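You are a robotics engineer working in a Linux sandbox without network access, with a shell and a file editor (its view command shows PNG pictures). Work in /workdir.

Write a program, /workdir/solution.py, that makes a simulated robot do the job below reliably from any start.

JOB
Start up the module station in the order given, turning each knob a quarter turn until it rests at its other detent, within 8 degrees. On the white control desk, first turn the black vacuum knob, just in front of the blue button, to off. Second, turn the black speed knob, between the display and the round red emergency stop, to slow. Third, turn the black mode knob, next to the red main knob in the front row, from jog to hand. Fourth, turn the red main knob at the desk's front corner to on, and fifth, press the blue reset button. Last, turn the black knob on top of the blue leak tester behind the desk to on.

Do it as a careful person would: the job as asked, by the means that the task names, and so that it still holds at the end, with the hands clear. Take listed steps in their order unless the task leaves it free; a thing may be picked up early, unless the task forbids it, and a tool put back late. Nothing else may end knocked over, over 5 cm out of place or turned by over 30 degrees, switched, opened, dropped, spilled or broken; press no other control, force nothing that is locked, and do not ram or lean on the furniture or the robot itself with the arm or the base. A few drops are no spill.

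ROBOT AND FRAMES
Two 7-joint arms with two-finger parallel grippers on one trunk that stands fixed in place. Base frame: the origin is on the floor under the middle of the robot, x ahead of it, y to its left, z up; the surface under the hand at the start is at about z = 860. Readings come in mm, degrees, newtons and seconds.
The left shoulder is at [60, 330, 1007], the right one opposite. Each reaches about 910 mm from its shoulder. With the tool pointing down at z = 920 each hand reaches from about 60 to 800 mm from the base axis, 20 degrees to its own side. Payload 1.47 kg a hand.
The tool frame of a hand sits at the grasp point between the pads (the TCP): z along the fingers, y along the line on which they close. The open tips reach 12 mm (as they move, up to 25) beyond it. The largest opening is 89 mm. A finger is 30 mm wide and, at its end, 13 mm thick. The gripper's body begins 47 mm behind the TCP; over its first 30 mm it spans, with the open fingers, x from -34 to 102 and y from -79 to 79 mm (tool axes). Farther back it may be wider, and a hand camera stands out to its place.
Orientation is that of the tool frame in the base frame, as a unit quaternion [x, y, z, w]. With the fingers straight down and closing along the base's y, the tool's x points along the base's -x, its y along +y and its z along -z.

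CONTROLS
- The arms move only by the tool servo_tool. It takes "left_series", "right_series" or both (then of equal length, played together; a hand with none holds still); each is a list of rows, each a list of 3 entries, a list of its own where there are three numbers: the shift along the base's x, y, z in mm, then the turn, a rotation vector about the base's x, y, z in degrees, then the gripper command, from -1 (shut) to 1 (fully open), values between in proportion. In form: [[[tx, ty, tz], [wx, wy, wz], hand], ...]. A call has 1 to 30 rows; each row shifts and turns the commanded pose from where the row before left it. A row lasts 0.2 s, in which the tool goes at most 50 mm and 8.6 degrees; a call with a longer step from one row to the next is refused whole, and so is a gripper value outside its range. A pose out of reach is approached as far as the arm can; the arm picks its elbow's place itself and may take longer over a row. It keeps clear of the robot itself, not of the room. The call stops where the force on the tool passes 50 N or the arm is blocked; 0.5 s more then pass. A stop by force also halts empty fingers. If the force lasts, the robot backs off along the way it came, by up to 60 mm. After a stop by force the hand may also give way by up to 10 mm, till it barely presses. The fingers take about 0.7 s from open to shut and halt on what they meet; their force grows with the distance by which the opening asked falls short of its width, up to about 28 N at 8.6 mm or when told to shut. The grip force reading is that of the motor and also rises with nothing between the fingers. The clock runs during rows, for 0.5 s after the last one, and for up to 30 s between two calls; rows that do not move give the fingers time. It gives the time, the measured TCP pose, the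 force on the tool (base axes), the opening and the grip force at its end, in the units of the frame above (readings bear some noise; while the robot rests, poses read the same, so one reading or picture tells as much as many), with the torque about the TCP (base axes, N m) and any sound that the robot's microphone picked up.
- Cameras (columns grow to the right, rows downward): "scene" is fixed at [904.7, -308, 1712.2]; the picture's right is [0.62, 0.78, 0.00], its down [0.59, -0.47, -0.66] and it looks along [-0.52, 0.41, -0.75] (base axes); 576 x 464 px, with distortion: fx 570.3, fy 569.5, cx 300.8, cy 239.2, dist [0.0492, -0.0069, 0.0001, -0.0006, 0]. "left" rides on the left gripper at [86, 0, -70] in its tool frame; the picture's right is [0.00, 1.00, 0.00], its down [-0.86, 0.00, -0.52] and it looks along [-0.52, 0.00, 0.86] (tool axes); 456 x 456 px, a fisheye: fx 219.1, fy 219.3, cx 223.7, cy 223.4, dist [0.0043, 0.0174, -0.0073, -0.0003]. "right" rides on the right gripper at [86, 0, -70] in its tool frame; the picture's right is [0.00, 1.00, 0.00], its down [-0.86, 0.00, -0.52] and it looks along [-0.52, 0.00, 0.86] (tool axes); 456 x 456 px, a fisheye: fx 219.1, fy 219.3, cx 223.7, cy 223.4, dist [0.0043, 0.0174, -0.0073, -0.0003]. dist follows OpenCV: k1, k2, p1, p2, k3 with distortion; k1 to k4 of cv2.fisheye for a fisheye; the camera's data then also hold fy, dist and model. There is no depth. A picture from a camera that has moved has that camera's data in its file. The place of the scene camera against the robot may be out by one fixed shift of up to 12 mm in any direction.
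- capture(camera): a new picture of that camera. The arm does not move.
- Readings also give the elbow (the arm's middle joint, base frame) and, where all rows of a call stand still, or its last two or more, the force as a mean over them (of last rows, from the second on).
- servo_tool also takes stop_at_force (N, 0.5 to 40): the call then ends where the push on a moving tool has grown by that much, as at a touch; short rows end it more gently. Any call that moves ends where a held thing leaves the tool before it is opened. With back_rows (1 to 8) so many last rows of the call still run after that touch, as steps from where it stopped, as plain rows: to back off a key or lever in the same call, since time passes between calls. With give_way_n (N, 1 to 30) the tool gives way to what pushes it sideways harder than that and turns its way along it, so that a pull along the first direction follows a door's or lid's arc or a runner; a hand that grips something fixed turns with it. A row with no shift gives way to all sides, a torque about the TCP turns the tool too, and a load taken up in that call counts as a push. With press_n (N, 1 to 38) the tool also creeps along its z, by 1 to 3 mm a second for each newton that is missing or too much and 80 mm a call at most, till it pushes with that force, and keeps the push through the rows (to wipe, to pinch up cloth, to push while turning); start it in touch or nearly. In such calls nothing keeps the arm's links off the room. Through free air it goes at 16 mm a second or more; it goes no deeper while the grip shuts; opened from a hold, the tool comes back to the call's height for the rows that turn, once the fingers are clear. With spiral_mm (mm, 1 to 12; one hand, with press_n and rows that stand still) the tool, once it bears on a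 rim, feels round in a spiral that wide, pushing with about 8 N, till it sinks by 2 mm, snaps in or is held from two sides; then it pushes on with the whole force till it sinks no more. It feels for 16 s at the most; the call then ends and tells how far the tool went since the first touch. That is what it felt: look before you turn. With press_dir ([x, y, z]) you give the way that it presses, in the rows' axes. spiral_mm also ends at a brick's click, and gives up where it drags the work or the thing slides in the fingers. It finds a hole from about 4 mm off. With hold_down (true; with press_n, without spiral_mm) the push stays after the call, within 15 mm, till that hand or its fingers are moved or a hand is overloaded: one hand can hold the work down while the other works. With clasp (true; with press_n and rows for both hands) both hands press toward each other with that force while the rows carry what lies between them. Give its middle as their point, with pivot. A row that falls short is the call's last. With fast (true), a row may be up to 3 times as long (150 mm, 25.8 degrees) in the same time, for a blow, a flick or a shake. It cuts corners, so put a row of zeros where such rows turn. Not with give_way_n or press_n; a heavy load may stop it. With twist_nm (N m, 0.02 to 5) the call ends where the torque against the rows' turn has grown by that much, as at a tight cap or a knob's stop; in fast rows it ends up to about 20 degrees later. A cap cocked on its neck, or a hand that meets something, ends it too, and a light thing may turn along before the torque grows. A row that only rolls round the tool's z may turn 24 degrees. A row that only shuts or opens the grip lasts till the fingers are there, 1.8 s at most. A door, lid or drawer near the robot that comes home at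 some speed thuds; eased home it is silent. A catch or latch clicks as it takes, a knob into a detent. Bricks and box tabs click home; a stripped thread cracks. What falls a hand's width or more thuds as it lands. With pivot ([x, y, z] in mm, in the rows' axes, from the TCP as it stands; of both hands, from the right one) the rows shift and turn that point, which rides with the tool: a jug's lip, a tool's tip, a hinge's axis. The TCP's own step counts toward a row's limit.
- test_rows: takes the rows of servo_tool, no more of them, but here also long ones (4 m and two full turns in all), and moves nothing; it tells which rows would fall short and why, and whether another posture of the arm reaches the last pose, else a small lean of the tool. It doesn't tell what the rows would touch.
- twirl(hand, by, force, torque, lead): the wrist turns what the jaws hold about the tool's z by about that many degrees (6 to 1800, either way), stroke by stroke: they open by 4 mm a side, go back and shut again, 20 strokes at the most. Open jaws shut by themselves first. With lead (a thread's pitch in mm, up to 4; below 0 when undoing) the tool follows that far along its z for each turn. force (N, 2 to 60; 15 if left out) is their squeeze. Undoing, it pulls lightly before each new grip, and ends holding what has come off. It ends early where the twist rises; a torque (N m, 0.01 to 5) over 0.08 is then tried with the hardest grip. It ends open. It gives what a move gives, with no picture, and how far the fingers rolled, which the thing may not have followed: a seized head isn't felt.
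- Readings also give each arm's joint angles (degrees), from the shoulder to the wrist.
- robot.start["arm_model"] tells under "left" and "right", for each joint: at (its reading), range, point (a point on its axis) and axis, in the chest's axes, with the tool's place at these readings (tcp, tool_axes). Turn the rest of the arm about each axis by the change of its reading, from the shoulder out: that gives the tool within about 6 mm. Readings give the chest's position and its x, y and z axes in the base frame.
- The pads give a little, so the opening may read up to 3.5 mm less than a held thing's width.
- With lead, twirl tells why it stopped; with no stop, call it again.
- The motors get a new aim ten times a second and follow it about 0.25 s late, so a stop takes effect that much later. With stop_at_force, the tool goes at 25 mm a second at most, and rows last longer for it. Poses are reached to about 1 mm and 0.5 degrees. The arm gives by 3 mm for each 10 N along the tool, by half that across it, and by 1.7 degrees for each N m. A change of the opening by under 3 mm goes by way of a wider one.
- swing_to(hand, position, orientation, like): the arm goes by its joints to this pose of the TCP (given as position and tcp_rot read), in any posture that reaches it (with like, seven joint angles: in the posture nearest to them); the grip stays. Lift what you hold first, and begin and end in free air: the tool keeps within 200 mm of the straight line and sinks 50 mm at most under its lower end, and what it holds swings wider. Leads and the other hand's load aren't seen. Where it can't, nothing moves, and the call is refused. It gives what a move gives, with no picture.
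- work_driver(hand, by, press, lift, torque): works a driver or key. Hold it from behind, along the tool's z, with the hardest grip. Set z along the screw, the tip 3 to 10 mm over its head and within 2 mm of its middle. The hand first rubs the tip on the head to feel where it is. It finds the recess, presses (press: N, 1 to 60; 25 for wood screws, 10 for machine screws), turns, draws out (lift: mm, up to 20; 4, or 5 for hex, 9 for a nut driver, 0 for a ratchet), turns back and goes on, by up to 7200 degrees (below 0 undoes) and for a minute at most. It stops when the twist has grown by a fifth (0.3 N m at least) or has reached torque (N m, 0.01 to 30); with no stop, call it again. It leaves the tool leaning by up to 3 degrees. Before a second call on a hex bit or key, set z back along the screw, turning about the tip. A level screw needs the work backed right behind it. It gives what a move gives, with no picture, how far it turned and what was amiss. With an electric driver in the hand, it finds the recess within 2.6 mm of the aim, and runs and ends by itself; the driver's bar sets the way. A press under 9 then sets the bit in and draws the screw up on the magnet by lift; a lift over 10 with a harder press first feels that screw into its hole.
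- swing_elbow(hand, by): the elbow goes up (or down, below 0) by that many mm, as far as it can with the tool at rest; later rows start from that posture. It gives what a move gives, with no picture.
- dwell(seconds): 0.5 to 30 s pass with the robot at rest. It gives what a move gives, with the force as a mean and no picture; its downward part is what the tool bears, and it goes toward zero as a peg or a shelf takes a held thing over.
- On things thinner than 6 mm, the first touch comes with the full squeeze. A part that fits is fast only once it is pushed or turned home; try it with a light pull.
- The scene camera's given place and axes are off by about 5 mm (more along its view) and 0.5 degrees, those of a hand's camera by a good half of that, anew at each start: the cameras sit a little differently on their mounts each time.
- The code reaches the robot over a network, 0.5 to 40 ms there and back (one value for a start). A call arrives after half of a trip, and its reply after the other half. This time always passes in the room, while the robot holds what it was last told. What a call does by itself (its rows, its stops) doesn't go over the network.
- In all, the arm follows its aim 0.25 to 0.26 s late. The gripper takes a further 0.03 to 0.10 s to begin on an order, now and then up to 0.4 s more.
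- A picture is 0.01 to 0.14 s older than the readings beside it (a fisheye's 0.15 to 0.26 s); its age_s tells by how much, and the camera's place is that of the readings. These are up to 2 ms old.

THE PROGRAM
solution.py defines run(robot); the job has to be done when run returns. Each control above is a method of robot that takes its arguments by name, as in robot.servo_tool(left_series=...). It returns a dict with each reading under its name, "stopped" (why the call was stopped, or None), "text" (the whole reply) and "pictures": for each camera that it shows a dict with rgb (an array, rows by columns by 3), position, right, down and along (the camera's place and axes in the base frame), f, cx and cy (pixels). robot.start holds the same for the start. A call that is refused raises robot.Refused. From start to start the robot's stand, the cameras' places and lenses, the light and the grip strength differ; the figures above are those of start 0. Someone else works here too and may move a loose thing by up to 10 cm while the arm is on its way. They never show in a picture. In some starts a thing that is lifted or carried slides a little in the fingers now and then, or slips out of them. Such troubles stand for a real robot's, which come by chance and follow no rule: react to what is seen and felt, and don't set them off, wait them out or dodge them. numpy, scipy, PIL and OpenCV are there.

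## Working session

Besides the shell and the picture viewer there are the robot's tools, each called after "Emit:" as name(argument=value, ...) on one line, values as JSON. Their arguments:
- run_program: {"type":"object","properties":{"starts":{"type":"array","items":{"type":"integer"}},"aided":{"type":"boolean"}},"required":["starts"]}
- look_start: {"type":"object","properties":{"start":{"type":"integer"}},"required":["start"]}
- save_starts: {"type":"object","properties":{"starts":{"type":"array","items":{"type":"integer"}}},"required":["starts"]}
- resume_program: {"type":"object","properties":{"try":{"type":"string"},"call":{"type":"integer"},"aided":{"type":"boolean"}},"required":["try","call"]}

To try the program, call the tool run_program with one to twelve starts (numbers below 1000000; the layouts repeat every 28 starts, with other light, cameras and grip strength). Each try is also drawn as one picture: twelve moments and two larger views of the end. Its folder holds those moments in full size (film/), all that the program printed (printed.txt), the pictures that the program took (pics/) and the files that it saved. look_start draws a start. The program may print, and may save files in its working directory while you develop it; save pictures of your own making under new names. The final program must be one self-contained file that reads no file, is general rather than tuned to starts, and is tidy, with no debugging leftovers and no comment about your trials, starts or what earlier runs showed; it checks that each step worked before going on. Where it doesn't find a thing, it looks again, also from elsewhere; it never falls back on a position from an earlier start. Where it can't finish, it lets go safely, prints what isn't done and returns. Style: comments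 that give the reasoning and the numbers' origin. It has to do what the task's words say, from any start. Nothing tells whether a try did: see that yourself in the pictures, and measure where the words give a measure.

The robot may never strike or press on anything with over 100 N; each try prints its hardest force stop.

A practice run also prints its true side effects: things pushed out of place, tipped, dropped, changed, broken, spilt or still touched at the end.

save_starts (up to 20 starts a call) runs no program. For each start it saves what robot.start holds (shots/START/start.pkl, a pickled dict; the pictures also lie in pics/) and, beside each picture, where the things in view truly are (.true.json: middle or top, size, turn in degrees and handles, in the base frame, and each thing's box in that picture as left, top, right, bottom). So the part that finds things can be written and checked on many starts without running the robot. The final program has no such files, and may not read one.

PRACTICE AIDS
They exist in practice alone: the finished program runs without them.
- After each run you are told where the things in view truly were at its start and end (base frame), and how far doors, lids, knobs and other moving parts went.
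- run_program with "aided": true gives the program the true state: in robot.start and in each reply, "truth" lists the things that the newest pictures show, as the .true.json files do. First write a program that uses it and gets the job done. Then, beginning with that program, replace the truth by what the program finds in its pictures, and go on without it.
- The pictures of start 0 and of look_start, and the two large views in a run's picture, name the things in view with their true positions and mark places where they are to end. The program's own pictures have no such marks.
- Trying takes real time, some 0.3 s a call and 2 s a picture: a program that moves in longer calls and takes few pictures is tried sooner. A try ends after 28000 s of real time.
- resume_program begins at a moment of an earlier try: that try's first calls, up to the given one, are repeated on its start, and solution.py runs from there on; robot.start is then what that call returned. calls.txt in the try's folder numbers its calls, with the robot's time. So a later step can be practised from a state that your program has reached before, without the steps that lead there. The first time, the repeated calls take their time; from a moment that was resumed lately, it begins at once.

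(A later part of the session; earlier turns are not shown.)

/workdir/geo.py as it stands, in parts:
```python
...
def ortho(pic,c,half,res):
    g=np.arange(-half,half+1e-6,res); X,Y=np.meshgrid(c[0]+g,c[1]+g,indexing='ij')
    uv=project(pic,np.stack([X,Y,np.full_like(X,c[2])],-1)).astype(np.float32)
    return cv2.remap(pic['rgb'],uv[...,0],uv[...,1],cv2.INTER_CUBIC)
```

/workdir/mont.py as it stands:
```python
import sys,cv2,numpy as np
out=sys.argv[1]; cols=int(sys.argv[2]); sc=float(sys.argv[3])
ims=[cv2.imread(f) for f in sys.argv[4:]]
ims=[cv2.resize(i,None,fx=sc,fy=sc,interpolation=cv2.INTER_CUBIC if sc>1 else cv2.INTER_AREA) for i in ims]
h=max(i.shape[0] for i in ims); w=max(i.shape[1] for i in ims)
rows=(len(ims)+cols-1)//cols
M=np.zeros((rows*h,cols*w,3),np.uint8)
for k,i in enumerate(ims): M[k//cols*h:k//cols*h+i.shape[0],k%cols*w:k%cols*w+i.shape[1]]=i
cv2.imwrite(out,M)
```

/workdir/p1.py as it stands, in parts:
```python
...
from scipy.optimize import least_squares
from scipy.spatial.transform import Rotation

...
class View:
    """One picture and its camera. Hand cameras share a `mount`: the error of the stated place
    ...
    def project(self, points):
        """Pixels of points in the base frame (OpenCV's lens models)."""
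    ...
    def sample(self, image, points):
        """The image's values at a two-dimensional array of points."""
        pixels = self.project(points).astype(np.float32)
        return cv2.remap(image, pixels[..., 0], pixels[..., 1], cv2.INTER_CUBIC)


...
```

```bash
cd /workdir; grep -n -A8 '^T1' runs/006_start56/printed.txt | cut -c1-330; for s in 2 56 106 27 15 10; do grep -E '^touch' runs/006_start$s/printed.txt | cut -c1-110;  grep -E '^touch' runs/006_start$s/printed.txt | grep -o "heard: [a-z]*"; done; grep -h settle runs/006_start{2,56}/printed.txt | tr -s ' ' | tr '\n' ';' | cut -c1-1500; R=runs/006_start56; python3 mont.py v/a.png 4 1 $R/x_{V1,V2,V3,speed_a,reset_a,reset_c,T1,T2,T3,T4,T5,T6}.png
```

```text
51:T1 t 80.1 err [-18.3   8.2 -16.4] [-2.2  1.7 14.8] F [0.1, -0.2, 1.1] T [0.02, 0.02, -0.03] op 89.0 0.0 q4 22.4   
52-T2 t 83.3 err [-17.6   7.5 -16.3] [-9.2  1.7 12.3] F [0.7, -0.2, 0.2] T [0.0, -0.01, 0.0] op 89.0 0.0 q4 88.6   
53-T3 t 85.7 err [-19.    8.6 -15.6] [-8.9  2.6 12.2] F [-0.3, 0.7, 0.9] T [0.02, 0.0, -0.01] op 89.0 0.1 q4 72.0   
54-T4 t 88.2 err [-18.6   7.1 -16.3] [-8.3  4.8 12.1] F [-0.2, -0.3, 0.4] T [-0.03, 0.0, 0.0] op 89.0 0.0 q4 67.9   
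55-T5 t 89.7 err [-19.4   7.  -15.3] [-7.9  4.8 12.1] F [0.2, 0.4, 0.0] T [-0.04, 0.04, -0.03] op 34.5 0.0 q4 66.1   
56-down t 91.6 err [-22.7  10.1  -2.3] [-8.2  4.2 12.1] F [-1.5, 0.2, 1.5] T [0.05, -0.06, 0.01] op 34.5 0.1 q4 64.9 stopped in row 1 (left hand): the force on the tool changed by as much as was asked; the commanded pose now lies on the row's line, as far along as the tool got ["stopped in row 1 (left hand): the force on the too
57-   settle leak 0 [-22.7  10.1  -2.3]
58-fix t 92.5 err [-0.7  3.6  1.5] [0.5 0.1 0.2] F [-8.0, 6.6, 4.1] T [0.14, 0.07, -0.02] op 36.1 3.5 q4 51.0   
59-   settle leak 1 [-0.7  3.6  1.5]
touch t 80.0 err [ 0.1 -0.3 11.8] [ 0.1 -0.1 -0.4] F [0.4, 0.3, 2.9] T [0.0, 0.02, 0.0] op 0.0 22.0 q4 102.7 s
heard: click
touch t 75.0 err [ 0.4  0.5 10.1] [-0.1  0.1 -0.5] F [0.3, -0.3, 2.8] T [0.01, 0.03, 0.03] op 0.3 22.6 q4 95.2
heard: click
touch t 80.8 err [ 0.1  0.2 10.4] [-0.2  0.  -0.2] F [0.7, 0.2, 2.8] T [0.0, -0.01, -0.02] op 0.0 20.4 q4 101.
heard: click
touch t 74.0 err [ 0.   0.5 10.3] [-0.1  0.1 -0.6] F [0.1, -0.3, 2.4] T [-0.01, -0.01, 0.0] op 0.0 22.0 q4 102
heard: click
touch t 75.2 err [-0.1  0.5  9.3] [-0.2  0.3 -0.2] F [-0.1, -0.6, 3.1] T [0.0, 0.0, -0.01] op 0.1 22.3 q4 102.
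heard: click
touch t 77.6 err [ 0.4  1.1 10. ] [-0.2  0.  -0.8] F [-0.7, 0.1, 1.1] T [0.05, 0.02, 0.04] op 0.0 16.9 q4 106.
heard: click
 settle vacuum 0 [ 1.2 0.9 -0.5]; settle vacuum 1 [ 0.1 -1. 0.9]; settle vacuum 2 [-0.1 0.6 0. ]; settle speed 0 [-2.2 0.4 -2.4]; settle speed 1 [ 0.7 -0.1 0.7]; settle speed 2 [ 0.6 -0.1 0.9]; settle mode 0 [ 1.8 0.1 -0.5]; settle mode 1 [-0.6 0.6 -0.8]; settle mode 2 [-0.3 -0.8 0.3]; settle main 0 [ 0.1 -0.2 0.8]; settle main 1 [ 0.8 0.7 -0.3]; settle main 2 [ 0. 0. -1.3]; settle reset 0 [0.2 0.6 1.6]; settle reset 1 [-0.3 -0.5 0. ]; settle leak 0 [0.1 1.1 0.6]; settle leak 1 [-0.1 0.8 0.6]; settle leak 2 [-0.8 0. -0.5]; settle vacuum 0 [ 0.1 0.8 -0.2]; settle vacuum 1 [ 0.7 0.1 -0.1]; settle speed 0 [-1.1 0.3 -0.1]; settle speed 1 [0.3 0.2 0. ]; settle mode 0 [-0.1 0.9 -1.8]; settle mode 1 [ 0.3 -1.3 0.9]; settle mode 2 [-0.7 0.4 1. ]; settle main 0 [-0.2 -0.6 -0.3]; settle reset 0 [-1.4 0.8 0. ]; settle reset 1 [0.4 0.5 0.4]; settle leak 0 [-22.7 10.1 -2.3]; settle leak 1 [-0.7 3.6 1.5]; settle leak 2 [0.2 2.7 1.8];
```

View /workdir/v/a.png

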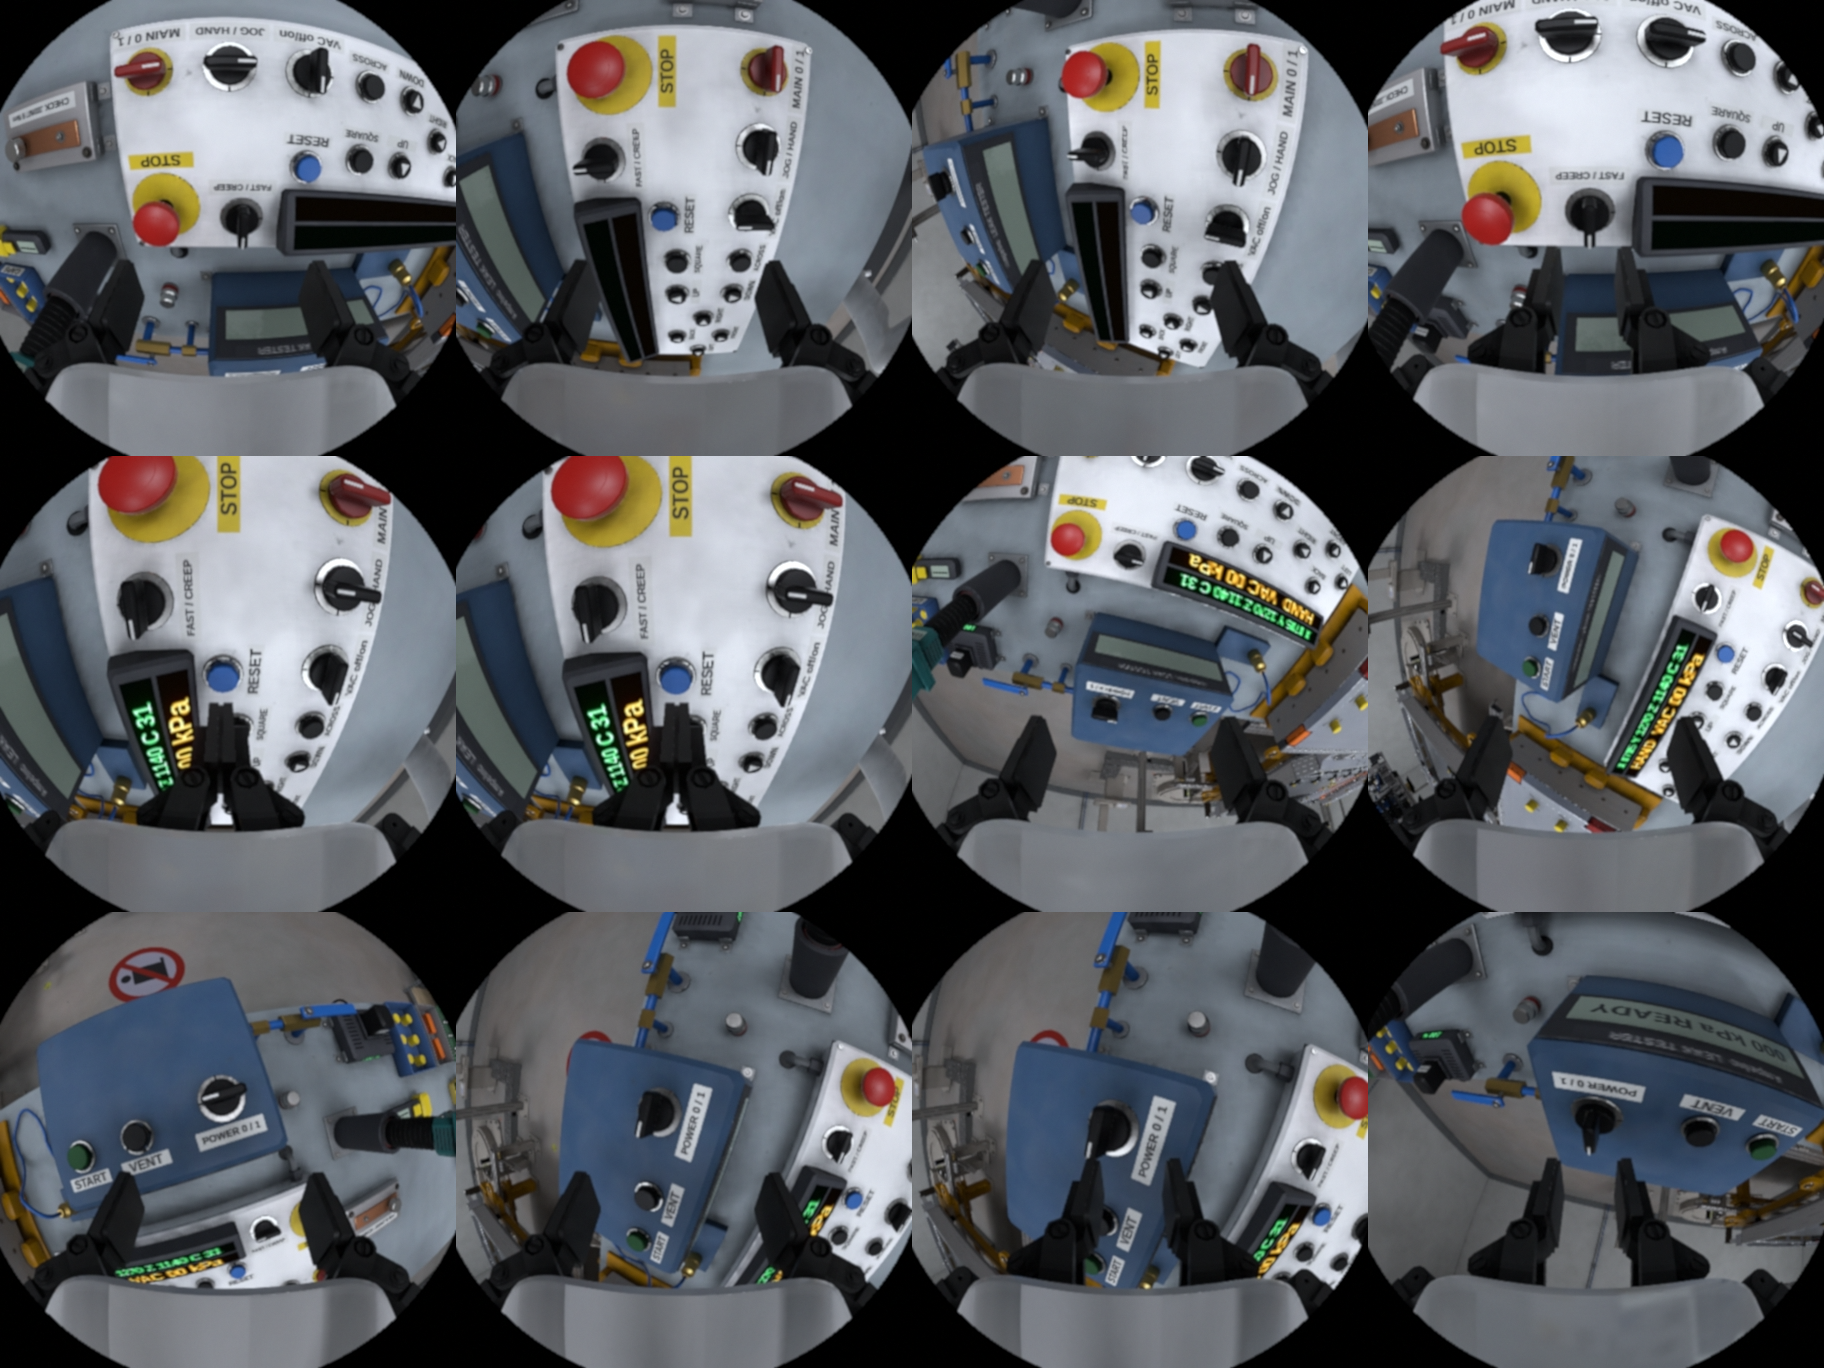

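```bash
cd /workdir; cat > p2.py <<'E'


def heading(degrees):
    """Level unit vector, counter-clockwise from the base's x."""
    return np.array([np.cos(np.radians(degrees)), np.sin(np.radians(degrees)), 0.0])


def wrap(degrees):
    return (degrees + 180.0) % 360.0 - 180.0


STRIPE_START = 4.0
STRIPE_WIDTH = 2.6

def read_knob(view, guess, radius):
    """Find a knob's top within `radius` of the guess, at the guess's height, by the white
    stripe on its bar. Gives the top's middle and the pointer's heading, or None."""
    # Without the red channel, a red bar is as dark as a black one.
    image = view.rgb[..., 1:].mean(-1)
    step, rim = 0.5, 32
    reach = int(radius / step)
    along = np.arange(-reach - rim, reach + rim + 1) * step
    x, y = np.meshgrid(along, along, indexing="ij")
    plan = view.sample(image, guess + np.stack([x, y, 0 * x], -1))
    plan /= max(np.percentile(plan, 99), 1.0)

    def under(angle, lengthwise, sideways):
        spots = [rim + np.round((a * heading(angle) + s * heading(angle + 90)) / step).astype(int)
                 for a in lengthwise for s in sideways]
        return np.array([plan[i:i + 2 * reach + 1, j:j + 2 * reach + 1] for i, j, _ in spots])

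    stripe = np.arange(6, 15, 2)
    best = (0.0,)
    for angle in range(0, 360, 6):
        light = under(angle, stripe, [0]).min(0)
        dark = np.max([under(angle, stripe, [-3]).mean(0), under(angle, stripe, [3]).mean(0),
                       under(angle, np.arange(-14, 2, 3), [-2, 0, 2]).max(0)], axis=0)
        score = light - 1.3 * dark
        i, j = np.unravel_index(score.argmax(), score.shape)
        best = max(best, (score[i, j], angle, (i - reach) * step, (j - reach) * step))
    if best[0] < 0.05:
        return None

    a, s = np.meshgrid(np.arange(-3, 14.1, 0.5), np.arange(-2.75, 2.8, 0.5), indexing="ij")
    angle, middle = best[1], guess + [best[2], best[3], 0]
    for _ in range(2):
        seen = view.sample(image, middle + a[..., None] * heading(angle) + s[..., None] * heading(angle + 90))
        seen /= max(seen.max(), 1.0)

        def misfit(p):
            ahead, aside, slope, blur, floor, gain = p
            off = s - aside - slope * (a - STRIPE_START)
            shape = ndtr((a - STRIPE_START - ahead) / blur) * (
                ndtr((off + STRIPE_WIDTH / 2) / blur) - ndtr((off - STRIPE_WIDTH / 2) / blur))
            return (floor + gain * shape - seen).ravel()

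        fit = least_squares(misfit, [0, 0, 0, 0.8, 0.1, 1.0],
                            bounds=([-4, -2, -0.3, 0.2, 0, 0.2], [4, 2, 0.3, 2.5, 0.7, 4]))
        ahead, aside, slope = fit.x[:3]
        start = middle + (STRIPE_START + ahead) * heading(angle) + aside * heading(angle + 90)
        angle += np.degrees(np.arctan(slope))
        middle = start - STRIPE_START * heading(angle)
    return middle, wrap(angle), best[0], fit.fun.std(), fit.x[3]
E
sed -i 's/^from scipy.spatial.transform import Rotation/&\nfrom scipy.special import ndtr/' p1.py
cat > t2.py <<'E'
exec(open('p1.py').read()+open('p2.py').read())
import pickle,sys
rng=np.random.default_rng(0)
ALL={}
for s,dy in ((2,50),(56,0),(106,50),(27,50),(15,50),(10,100)):
    S={n:p for n,p,r in pickle.load(open(f'runs/006_start{s}/x_shots.pkl','rb'))}
    K={'vacuum':([465,46+dy,946],0),'speed':([600,-6+dy,946],0),'mode':([465,-19+dy,946],90),'main':([465,-84+dy,946],90),'leak':([780,10+dy,1041],90)}
    obs=[]
    for k,(c,a0) in K.items():
        line=f'{s} {k}: '
        for n in (['V1','V2','V3',k+'_a',k+'_b'] if k!='leak' else ['T1','T2','T3','T4','T5','T6','T7']):
            v=View(S[n]); a=90-a0 if n in (k+'_b','T6','T7') else a0
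            r=read_knob(v,np.array(c,float)+[*rng.uniform(-12,12,2),0],28)
            if r is None: line+=f'{n[-2:]} none | '; continue
            e=np.linalg.norm(r[0]-c)
            line+=f'{n[-2:]} {wrap(r[1]-a):.1f} s{r[2]:.2f} r{r[3]:.2f}'+(f' E{e:.0f}' if e>7 else '')+' | '
            if e<9 and abs(wrap(r[1]-a))<8: obs.append((k,S[n],v.project(r[0]),a,np.array(c,float),n))
        print(line)
    ALL[s]=obs
pickle.dump(ALL,open('obs.pkl','wb'))
E
time python3 t2.py
```

```text
2 vacuum: V1 0.5 s0.44 r0.06 | V2 -0.7 s0.05 r0.16 E7 | V3 none | _a 0.9 s0.39 r0.07 | _b 0.7 s0.38 r0.06 | 
2 speed: V1 -1.3 s0.42 r0.04 | V2 0.4 s0.40 r0.05 | V3 2.0 s0.29 r0.06 | _a 0.5 s0.47 r0.03 | _b 0.1 s0.45 r0.05 | 
2 mode: V1 1.2 s0.57 r0.04 | V2 0.5 s0.30 r0.07 | V3 0.1 s0.62 r0.03 | _a 1.0 s0.43 r0.06 | _b 0.2 s0.43 r0.05 | 
2 main: V1 0.6 s0.49 r0.04 | V2 0.5 s0.39 r0.04 | V3 0.3 s0.36 r0.07 | _a -0.1 s0.31 r0.06 | _b 0.5 s0.28 r0.07 | 
2 leak: T1 none | T2 0.9 s0.22 r0.07 | T3 0.8 s0.56 r0.03 | T4 121.7 s0.44 r0.09 E13 | T5 141.5 s0.51 r0.09 E17 | T6 0.2 s0.72 r0.07 E9 | T7 1.8 s0.53 r0.04 | 
56 vacuum: V1 0.2 s0.47 r0.04 | V2 none | V3 none | _a -0.1 s0.41 r0.04 | _b -0.3 s0.37 r0.05 | 
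56 speed: V1 -1.3 s0.41 r0.04 | V2 0.5 s0.40 r0.03 | V3 0.5 s0.29 r0.06 | _a -0.2 s0.48 r0.03 | _b -0.5 s0.42 r0.04 | 
56 mode: V1 0.7 s0.47 r0.04 | V2 -0.1 s0.27 r0.06 | V3 -0.3 s0.58 r0.03 | _a -0.1 s0.39 r0.05 | _b -0.0 s0.47 r0.04 | 
56 main: V1 -0.1 s0.46 r0.04 | V2 -0.2 s0.30 r0.06 | V3 -0.4 s0.38 r0.06 | _a 0.1 s0.32 r0.05 | _b -0.2 s0.39 r0.04 | 
56 leak: T1 none | T2 1.3 s0.14 r0.07 | T3 -0.3 s0.69 r0.03 | T4 -0.7 s0.44 r0.03 | T5 120.6 s0.66 r0.10 E12 | T6 -0.1 s0.60 r0.07 | T7 1.6 s0.51 r0.03 | 
106 vacuum: V1 0.9 s0.40 r0.06 E7 | V2 none | V3 none | _a -0.3 s0.29 r0.06 | _b 0.8 s0.37 r0.05 | 
106 speed: V1 -0.4 s0.35 r0.05 | V2 1.5 s0.30 r0.06 | V3 0.4 s0.25 r0.07 | _a 0.5 s0.34 r0.04 | _b -179.8 s0.41 r0.01 E19 | 
106 mode: V1 0.8 s0.52 r0.03 | V2 0.1 s0.26 r0.06 | V3 -0.3 s0.59 r0.03 | _a -0.2 s0.35 r0.05 | _b 0.0 s0.26 r0.06 | 
106 main: V1 0.2 s0.49 r0.04 | V2 0.0 s0.36 r0.04 | V3 0.1 s0.37 r0.06 | _a 0.9 s0.28 r0.06 | _b -0.1 s0.35 r0.05 | 
106 leak: T1 none | T2 4.7 s0.06 r0.07 | T3 0.4 s0.63 r0.03 | T4 122.4 s0.53 r0.08 E12 | T5 124.6 s0.63 r0.10 E11 | T6 -0.0 s0.60 r0.05 | T7 -145.4 s0.55 r0.10 E12 | 
27 vacuum: V1 0.4 s0.62 r0.07 | V2 0.4 s0.45 r0.10 | V3 0.2 s0.36 r0.10 | _a -0.1 s0.68 r0.05 | _b 0.6 s0.52 r0.08 | 
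27 speed: V1 2.5 s0.70 r0.07 | V2 0.4 s0.53 r0.07 | V3 -0.2 s0.70 r0.07 | _a 0.7 s0.68 r0.06 | _b 1.2 s0.56 r0.07 | 
27 mode: V1 1.1 s0.60 r0.08 | V2 0.2 s0.66 r0.07 | V3 0.3 s0.69 r0.07 | _a 0.7 s0.52 r0.08 | _b -0.3 s0.63 r0.06 | 
27 main: V1 0.4 s0.50 r0.08 | V2 0.3 s0.42 r0.08 | V3 0.2 s0.38 r0.10 | _a 0.1 s0.37 r0.08 | _b -0.8 s0.73 r0.08 | 
27 leak: T1 none | T2 0.6 s1.00 r0.09 E7 | T3 0.2 s0.74 r0.06 | T4 120.2 s0.71 r0.14 E16 | T5 141.4 s0.84 r0.13 E20 | T6 -0.2 s1.24 r0.11 E10 | T7 -148.9 s0.81 r0.14 E16 | 
15 vacuum: V1 0.1 s0.50 r0.05 | V2 none | V3 -0.8 s0.06 r0.12 | _a -0.0 s0.46 r0.05 | _b 0.6 s0.27 r0.06 | 
15 speed: V1 0.6 s0.46 r0.04 | V2 0.7 s0.48 r0.04 | V3 2.5 s0.31 r0.06 | _a -0.8 s0.47 r0.04 | _b 0.7 s0.36 r0.05 | 
15 mode: V1 0.4 s0.46 r0.06 | V2 0.5 s0.35 r0.06 | V3 0.1 s0.57 r0.04 | _a -0.2 s0.27 r0.06 | _b 0.3 s0.44 r0.06 | 
15 main: V1 0.1 s0.37 r0.07 | V2 0.1 s0.45 r0.05 | V3 0.2 s0.28 r0.10 | _a 0.1 s0.17 r0.06 | _b 0.0 s0.37 r0.05 | 
15 leak: T1 none | T2 -0.5 s0.31 r0.07 | T3 0.7 s0.43 r0.05 | T4 -0.8 s0.70 r0.04 | T5 134.1 s0.59 r0.10 E19 | T6 -1.2 s0.95 r0.07 | T7 1.8 s0.58 r0.03 | 
10 vacuum: V1 0.6 s0.62 r0.07 | V2 0.6 s0.47 r0.09 | V3 0.3 s0.31 r0.10 | _a 0.3 s0.62 r0.06 | _b 0.5 s0.47 r0.07 | 
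10 speed: V1 1.5 s0.76 r0.06 | V2 0.5 s0.63 r0.06 | V3 0.2 s0.74 r0.06 | _a 0.3 s0.63 r0.05 | _b 0.8 s0.63 r0.08 | 
10 mode: V1 0.7 s0.58 r0.07 | V2 0.5 s0.67 r0.07 | V3 0.0 s0.72 r0.06 | _a 0.6 s0.62 r0.07 | _b 0.5 s0.67 r0.07 | 
10 main: V1 0.9 s0.45 r0.08 | V2 0.5 s0.40 r0.09 | V3 0.6 s0.36 r0.11 | _a 0.8 s0.42 r0.07 | _b 0.3 s0.54 r0.05 | 
10 leak: T1 178.1 s0.29 r0.04 E20 | T2 -1.1 s0.77 r0.09 | T3 0.3 s0.73 r0.06 | T4 -0.4 s0.67 r0.06 | T5 146.1 s0.63 r0.11 E18 | T6 0.2 s1.07 r0.10 | T7 0.6 s0.66 r0.06 | 
real	0m36.513s
user	0m35.464s
sys	0m0.590s
```

```bash
cd /workdir; cat > m3.py <<'E'
exec(open('p1.py').read()+open('p2.py').read())
import pickle
from geo import ortho
T=[]
for s,dy,n,c in ((2,50,'T4',(780,10,1041)),(2,50,'T5',(780,10,1041)),(106,50,'T7',(780,10,1041)),(27,50,'T5',(780,10,1041)),(27,50,'T6',(780,10,1041)),(106,50,'speed_b',(600,-6,946)),(10,100,'T1',(780,10,1041)),(10,100,'T3',(780,10,1041)),(15,50,'main_a',(465,-84,946)),(27,50,'V1',(465,-19,946))):
    S={n:p for n,p,r in pickle.load(open(f'runs/006_start{s}/x_shots.pkl','rb'))}
    c=np.array(c,float)+[0,dy,0]; im=ortho(S[n],c,40,.25).copy(); im=(255*(im/255.)**.7).astype(np.uint8)
    r=read_knob(View(S[n]),c,28)
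    if r:
        f=lambda p:(int((p[1]-c[1]+40)*4),int((p[0]-c[0]+40)*4))
        cv2.circle(im,f(r[0]),3,(0,255,0),-1); cv2.circle(im,f(r[0]+17*heading(r[1])),3,(255,0,0),-1)
    T.append(im)
cv2.imwrite('v/a.png',np.vstack([np.hstack(T[:5]),np.hstack(T[5:])])[...,::-1])
E
python3 m3.py
```

```text
(no output)
```

View /workdir/v/a.png

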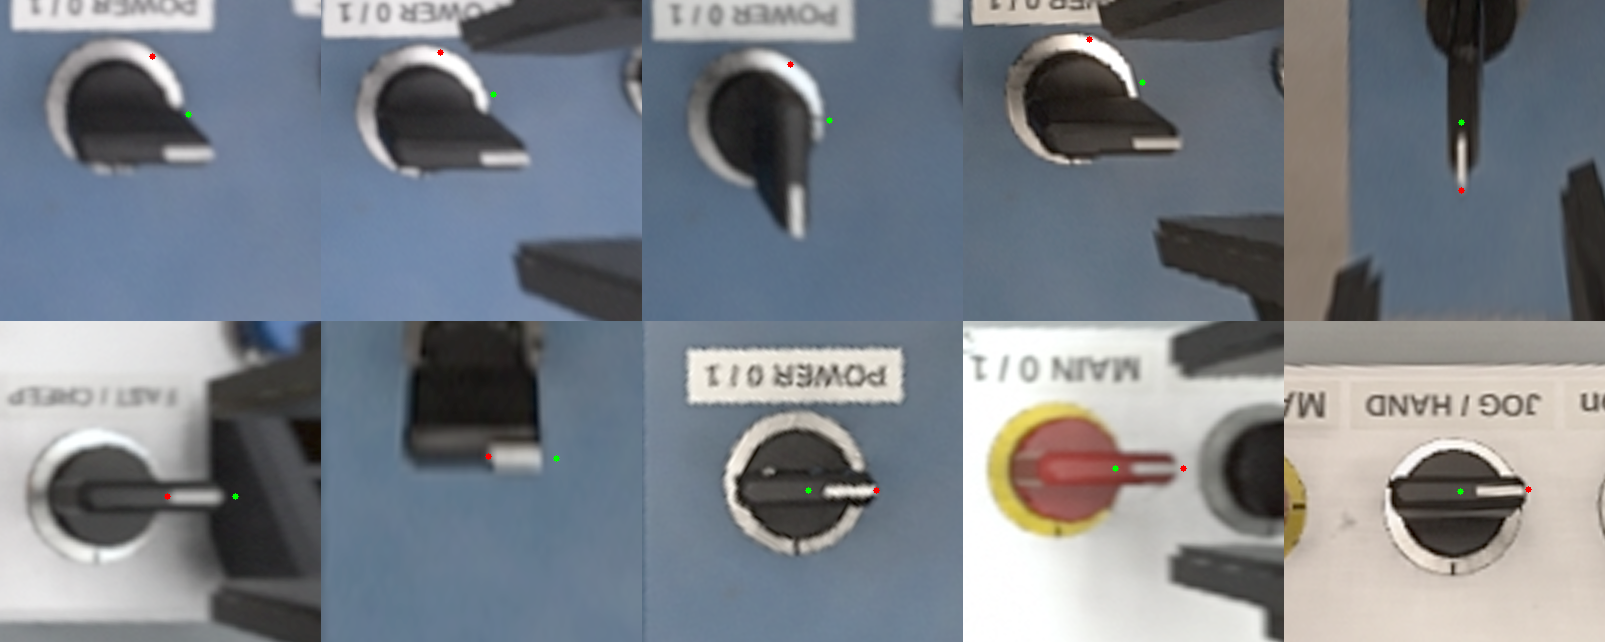

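```bash
cd /workdir; python3 - <<'E'
s=open('p2.py').read()
s=s.replace("""    image = view.rgb[..., 1:].mean(-1)
""","""    image = np.maximum(2 * view.rgb[..., 1] - view.rgb[..., 0], 0)
""")
s=s.replace("""    stripe = np.arange(6, 15, 2)
""","""    # hub
    hub = view.sample(image, guess + np.stack([x, y, 0 * x - 22], -1)) / white
    disc = (np.hypot(x, y) <= 14)[reach:-reach, reach:-reach].astype(np.float32)
    hub = cv2.filter2D(hub, -1, disc / disc.sum())[rim:-rim, rim:-rim]
    stripe = np.arange(6, 15, 2)
""")
s=s.replace("plan /= max(np.percentile(plan, 99), 1.0)","white = max(np.percentile(plan, 99.5), 1.0); plan /= white")
s=s.replace("""        light = under(angle, stripe, [0]).min(0)
        dark = np.max([under(angle, stripe, [-3]).mean(0), under(angle, stripe, [3]).mean(0),
                       under(angle, np.arange(-14, 2, 3), [-2, 0, 2]).max(0)], axis=0)
        score = light - 1.3 * dark
""","""        light = under(angle, stripe, [0]).min(0)
        flanks = np.maximum(under(angle, stripe, [-3]).mean(0), under(angle, stripe, [3]).mean(0))
        tail = under(angle, np.arange(-14, 2, 3), [-2, 0, 2]).max(0)
        score = W(light, flanks, tail, hub)
        if DBG is not None: DBG.append((angle,light,flanks,tail,hub))
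""")
s=s.replace("def read_knob","DBG=None\nW=lambda l,f,t,h:(l-np.maximum(f,t))/(l+.2)-2*h\ndef read_knob")
s=s.replace("best = (0.0,)","best = (-9.0,)").replace("best[0] < 0.05","best[0] < -1")
open('p2.py','w').write(s)
E
cat > t3.py <<'E'
exec(open('p1.py').read()+open('p2.py').read())
import pickle,sys
Ws={'a':lambda l,f,t,h:(l-np.maximum(f,t))/(l+.2)-2*h,
'b':lambda l,f,t,h:(l-f)/(l+.2)-2*h-t,
'c':lambda l,f,t,h:(l-f)/(l+.2)-3*h-t,
'd':lambda l,f,t,h:(l-f-t-2*h)/(l+.2),
'e':lambda l,f,t,h:np.minimum(l-f,.4)-t-2*h,
'f':lambda l,f,t,h:np.minimum(l-np.maximum(f,t),.4)-.5*t-1.5*h}
out={k:[] for k in Ws}
for s,dy in ((2,50),(56,0),(106,50),(27,50),(15,50),(10,100)):
    S={n:p for n,p,r in pickle.load(open(f'runs/006_start{s}/x_shots.pkl','rb'))}
    K={'vacuum':([465,46+dy,946],0),'speed':([600,-6+dy,946],0),'mode':([465,-19+dy,946],90),'main':([465,-84+dy,946],90),'leak':([780,10+dy,1041],90)}
    for k,(c,a0) in K.items():
        for n in (['V1',k+'_a',k+'_b']+(['V2','V3'] if k!='vacuum' else []) if k!='leak' else ['T2','T3','T4','T5','T6','T7']):
            v=View(S[n]); a=90-a0 if n in (k+'_b','T6','T7') else a0
            DBG=[]; read_knob(v,np.array(c,float),28)
            g=np.arange(-56,57)*.5; near=np.hypot(*np.meshgrid(g,g))<13
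            for w,F in Ws.items():
                good=max(F(*d[1:])[near].max() for d in DBG if abs(wrap(d[0]-a))<10)
                bad=max((F(*d[1:]) if abs(wrap(d[0]-a))>25 else F(*d[1:])[~near]).max() for d in DBG)
                out[w].append((round(float(good-bad),2),round(float(good),2),round(float(bad),2),s,k,n))
for w,o in out.items():
    print(w,'good min/5%/med',np.percentile([x[1] for x in o],[0,5,50]).round(2),'bad med/95/max',np.percentile([x[2] for x in o],[50,95,100]).round(2)); print('   ',sorted(o)[:5])
E
time python3 t3.py
```

```text
a good min/5%/med [-0.1   0.13  0.35] bad med/95/max [-0.17  0.06  0.14]
    [(0.19, 0.09, -0.11, 106, 'leak', 'T2'), (0.26, 0.1, -0.16, 2, 'leak', 'T2'), (0.26, 0.13, -0.13, 56, 'leak', 'T2'), (0.29, 0.21, -0.07, 106, 'speed', 'speed_b'), (0.3, 0.03, -0.27, 15, 'leak', 'T2')]
b good min/5%/med [-0.42 -0.09  0.2 ] bad med/95/max [-0.33  0.03  0.14]
    [(0.12, -0.17, -0.29, 106, 'leak', 'T2'), (0.16, 0.05, -0.11, 10, 'leak', 'T2'), (0.18, -0.23, -0.41, 2, 'leak', 'T2'), (0.2, -0.42, -0.62, 15, 'leak', 'T2'), (0.23, -0.13, -0.36, 56, 'leak', 'T2')]
c good min/5%/med [-0.64 -0.23  0.08] bad med/95/max [-0.45  0.02  0.13]
    [(0.11, -0.23, -0.34, 106, 'leak', 'T2'), (0.17, -0.32, -0.49, 2, 'leak', 'T2'), (0.17, -0.02, -0.2, 10, 'leak', 'T2'), (0.2, -0.56, -0.76, 15, 'leak', 'T2'), (0.24, -0.21, -0.45, 56, 'leak', 'T2')]
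d good min/5%/med [-0.23 -0.14  0.2 ] bad med/95/max [-0.37  0.03  0.14]
    [(0.2, -0.22, -0.42, 106, 'leak', 'T2'), (0.26, -0.01, -0.27, 15, 'leak', 'T5'), (0.26, 0.02, -0.24, 106, 'mode', 'mode_b'), (0.3, -0.21, -0.52, 2, 'leak', 'T2'), (0.3, -0.08, -0.38, 56, 'mode', 'V2')]
e good min/5%/med [-0.58 -0.21  0.01] bad med/95/max [-0.35  0.03  0.13]
    [(0.09, -0.19, -0.28, 106, 'leak', 'T2'), (0.19, -0.22, -0.41, 2, 'leak', 'T2'), (0.19, 0.15, -0.04, 10, 'main', 'V2'), (0.22, 0.3, 0.08, 27, 'main', 'V2'), (0.23, -0.14, -0.37, 56, 'leak', 'T2')]
f good min/5%/med [-0.24 -0.01  0.15] bad med/95/max [-0.21  0.05  0.13]
    [(0.13, -0.04, -0.17, 106, 'leak', 'T2'), (0.17, 0.24, 0.07, 10, 'main', 'V2'), (0.21, 0.07, -0.14, 106, 'speed', 'speed_b'), (0.21, 0.33, 0.13, 27, 'main', 'V2'), (0.23, -0.02, -0.25, 2, 'leak', 'T2')]
real	0m39.222s
user	0m38.370s
sys	0m0.322s
```

```bash
cd /workdir; python3 t2.py | grep -E 'E[0-9]{2}|none' | cut -c1-200; cat > t4.py <<'E'
exec(open('p1.py').read()+open('p2.py').read())
import pickle
ALL=pickle.load(open('obs.pkl','rb'))
for s,obs in ALL.items():
    obs=[o for o in obs if o[5] not in ('T1','T6')]
    mount=np.zeros(6); V=[View(o[1],mount) for o in obs]; names=sorted({o[0] for o in obs}); C={o[0]:o[4] for o in obs}
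    def res(p):
        mount[:]=p[:6]; P=dict(zip(names,p[7:].reshape(-1,3)))
        r=[(v.project(P[o[0]]+p[6]*heading(o[3]))-o[2])/0.5 for v,o in zip(V,obs)]
        return np.concatenate(r+[p[:3]/3,p[3:6]/.4])
    f=least_squares(res,np.r_[np.zeros(7),np.concatenate([C[n] for n in names])],loss='soft_l1')
    print(s,'mount',f.x[:6].round(2),'dstart',f.x[6].round(2),'rms px',(f.fun[:-6].std()*.5).round(2),'max',(abs(f.fun[:-6]).max()*.5).round(2))
    print('   ',{n:(p-C[n]).round(1).tolist() for n,p in zip(names,f.x[7:].reshape(-1,3))})
E
python3 t4.py
```

```text
27 leak: T1 12.9 s0.02 r0.11 | T2 0.5 s0.40 r0.09 E7 | T3 0.1 s0.41 r0.06 | T4 0.4 s0.52 r0.04 | T5 -0.0 s0.38 r0.07 | T6 -0.2 s0.50 r0.11 E10 | T7 0.2 s0.50 r0.06 | 
2 mount [ 0.87  2.4  -1.53  0.14 -0.02  0.22] dstart 0.64 rms px 0.41 max 1.29
    {'leak': [0.8, -0.6, -3.8], 'main': [0.7, -0.4, -3.9], 'mode': [0.7, -0.3, -3.8], 'speed': [0.7, 0.0, -4.7], 'vacuum': [0.5, 0.1, -4.4]}
56 mount [ 1.    0.62  2.42 -0.55  0.27 -0.23] dstart 0.49 rms px 0.32 max 1.0
    {'leak': [-1.2, -0.1, -1.9], 'main': [-0.4, -0.1, -2.4], 'mode': [-0.5, -0.1, -2.2], 'speed': [-0.3, 0.3, -2.6], 'vacuum': [-0.5, -0.0, -2.5]}
106 mount [ 1.85 -0.1  -2.47 -0.07  0.65  0.25] dstart 0.46 rms px 0.45 max 1.66
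    {'leak': [-0.4, -0.5, -2.3], 'main': [0.0, -1.1, -1.8], 'mode': [-0.1, -1.1, -2.5], 'speed': [0.4, -0.5, -2.5], 'vacuum': [-0.2, -0.8, -2.1]}
27 mount [-3.26  1.26 -2.46  0.21 -0.15 -0.05] dstart 0.56 rms px 0.37 max 1.15
    {'leak': [0.2, 0.1, -2.0], 'main': [0.7, 0.1, -2.4], 'mode': [0.6, 0.2, -3.5], 'speed': [0.8, -0.4, -2.6], 'vacuum': [0.6, 0.2, -3.7]}
15 mount [-2.06 -0.02  1.51 -0.05 -0.29 -0.13] dstart 0.99 rms px 0.44 max 1.4
    {'leak': [-0.3, -0.3, -2.0], 'main': [-0.3, -0.0, -3.5], 'mode': [-0.3, -0.2, -4.2], 'speed': [-0.4, -0.1, -4.0], 'vacuum': [-0.3, 0.1, -4.0]}
10 mount [ 2.78  0.83  1.91 -0.1  -0.14  0.41] dstart 0.59 rms px 0.4 max 1.31
    {'leak': [0.5, 0.1, -3.7], 'main': [0.6, 0.1, -2.9], 'mode': [0.6, 0.1, -3.0], 'speed': [0.6, -0.4, -2.9], 'vacuum': [0.7, 0.2, -3.7]}
```

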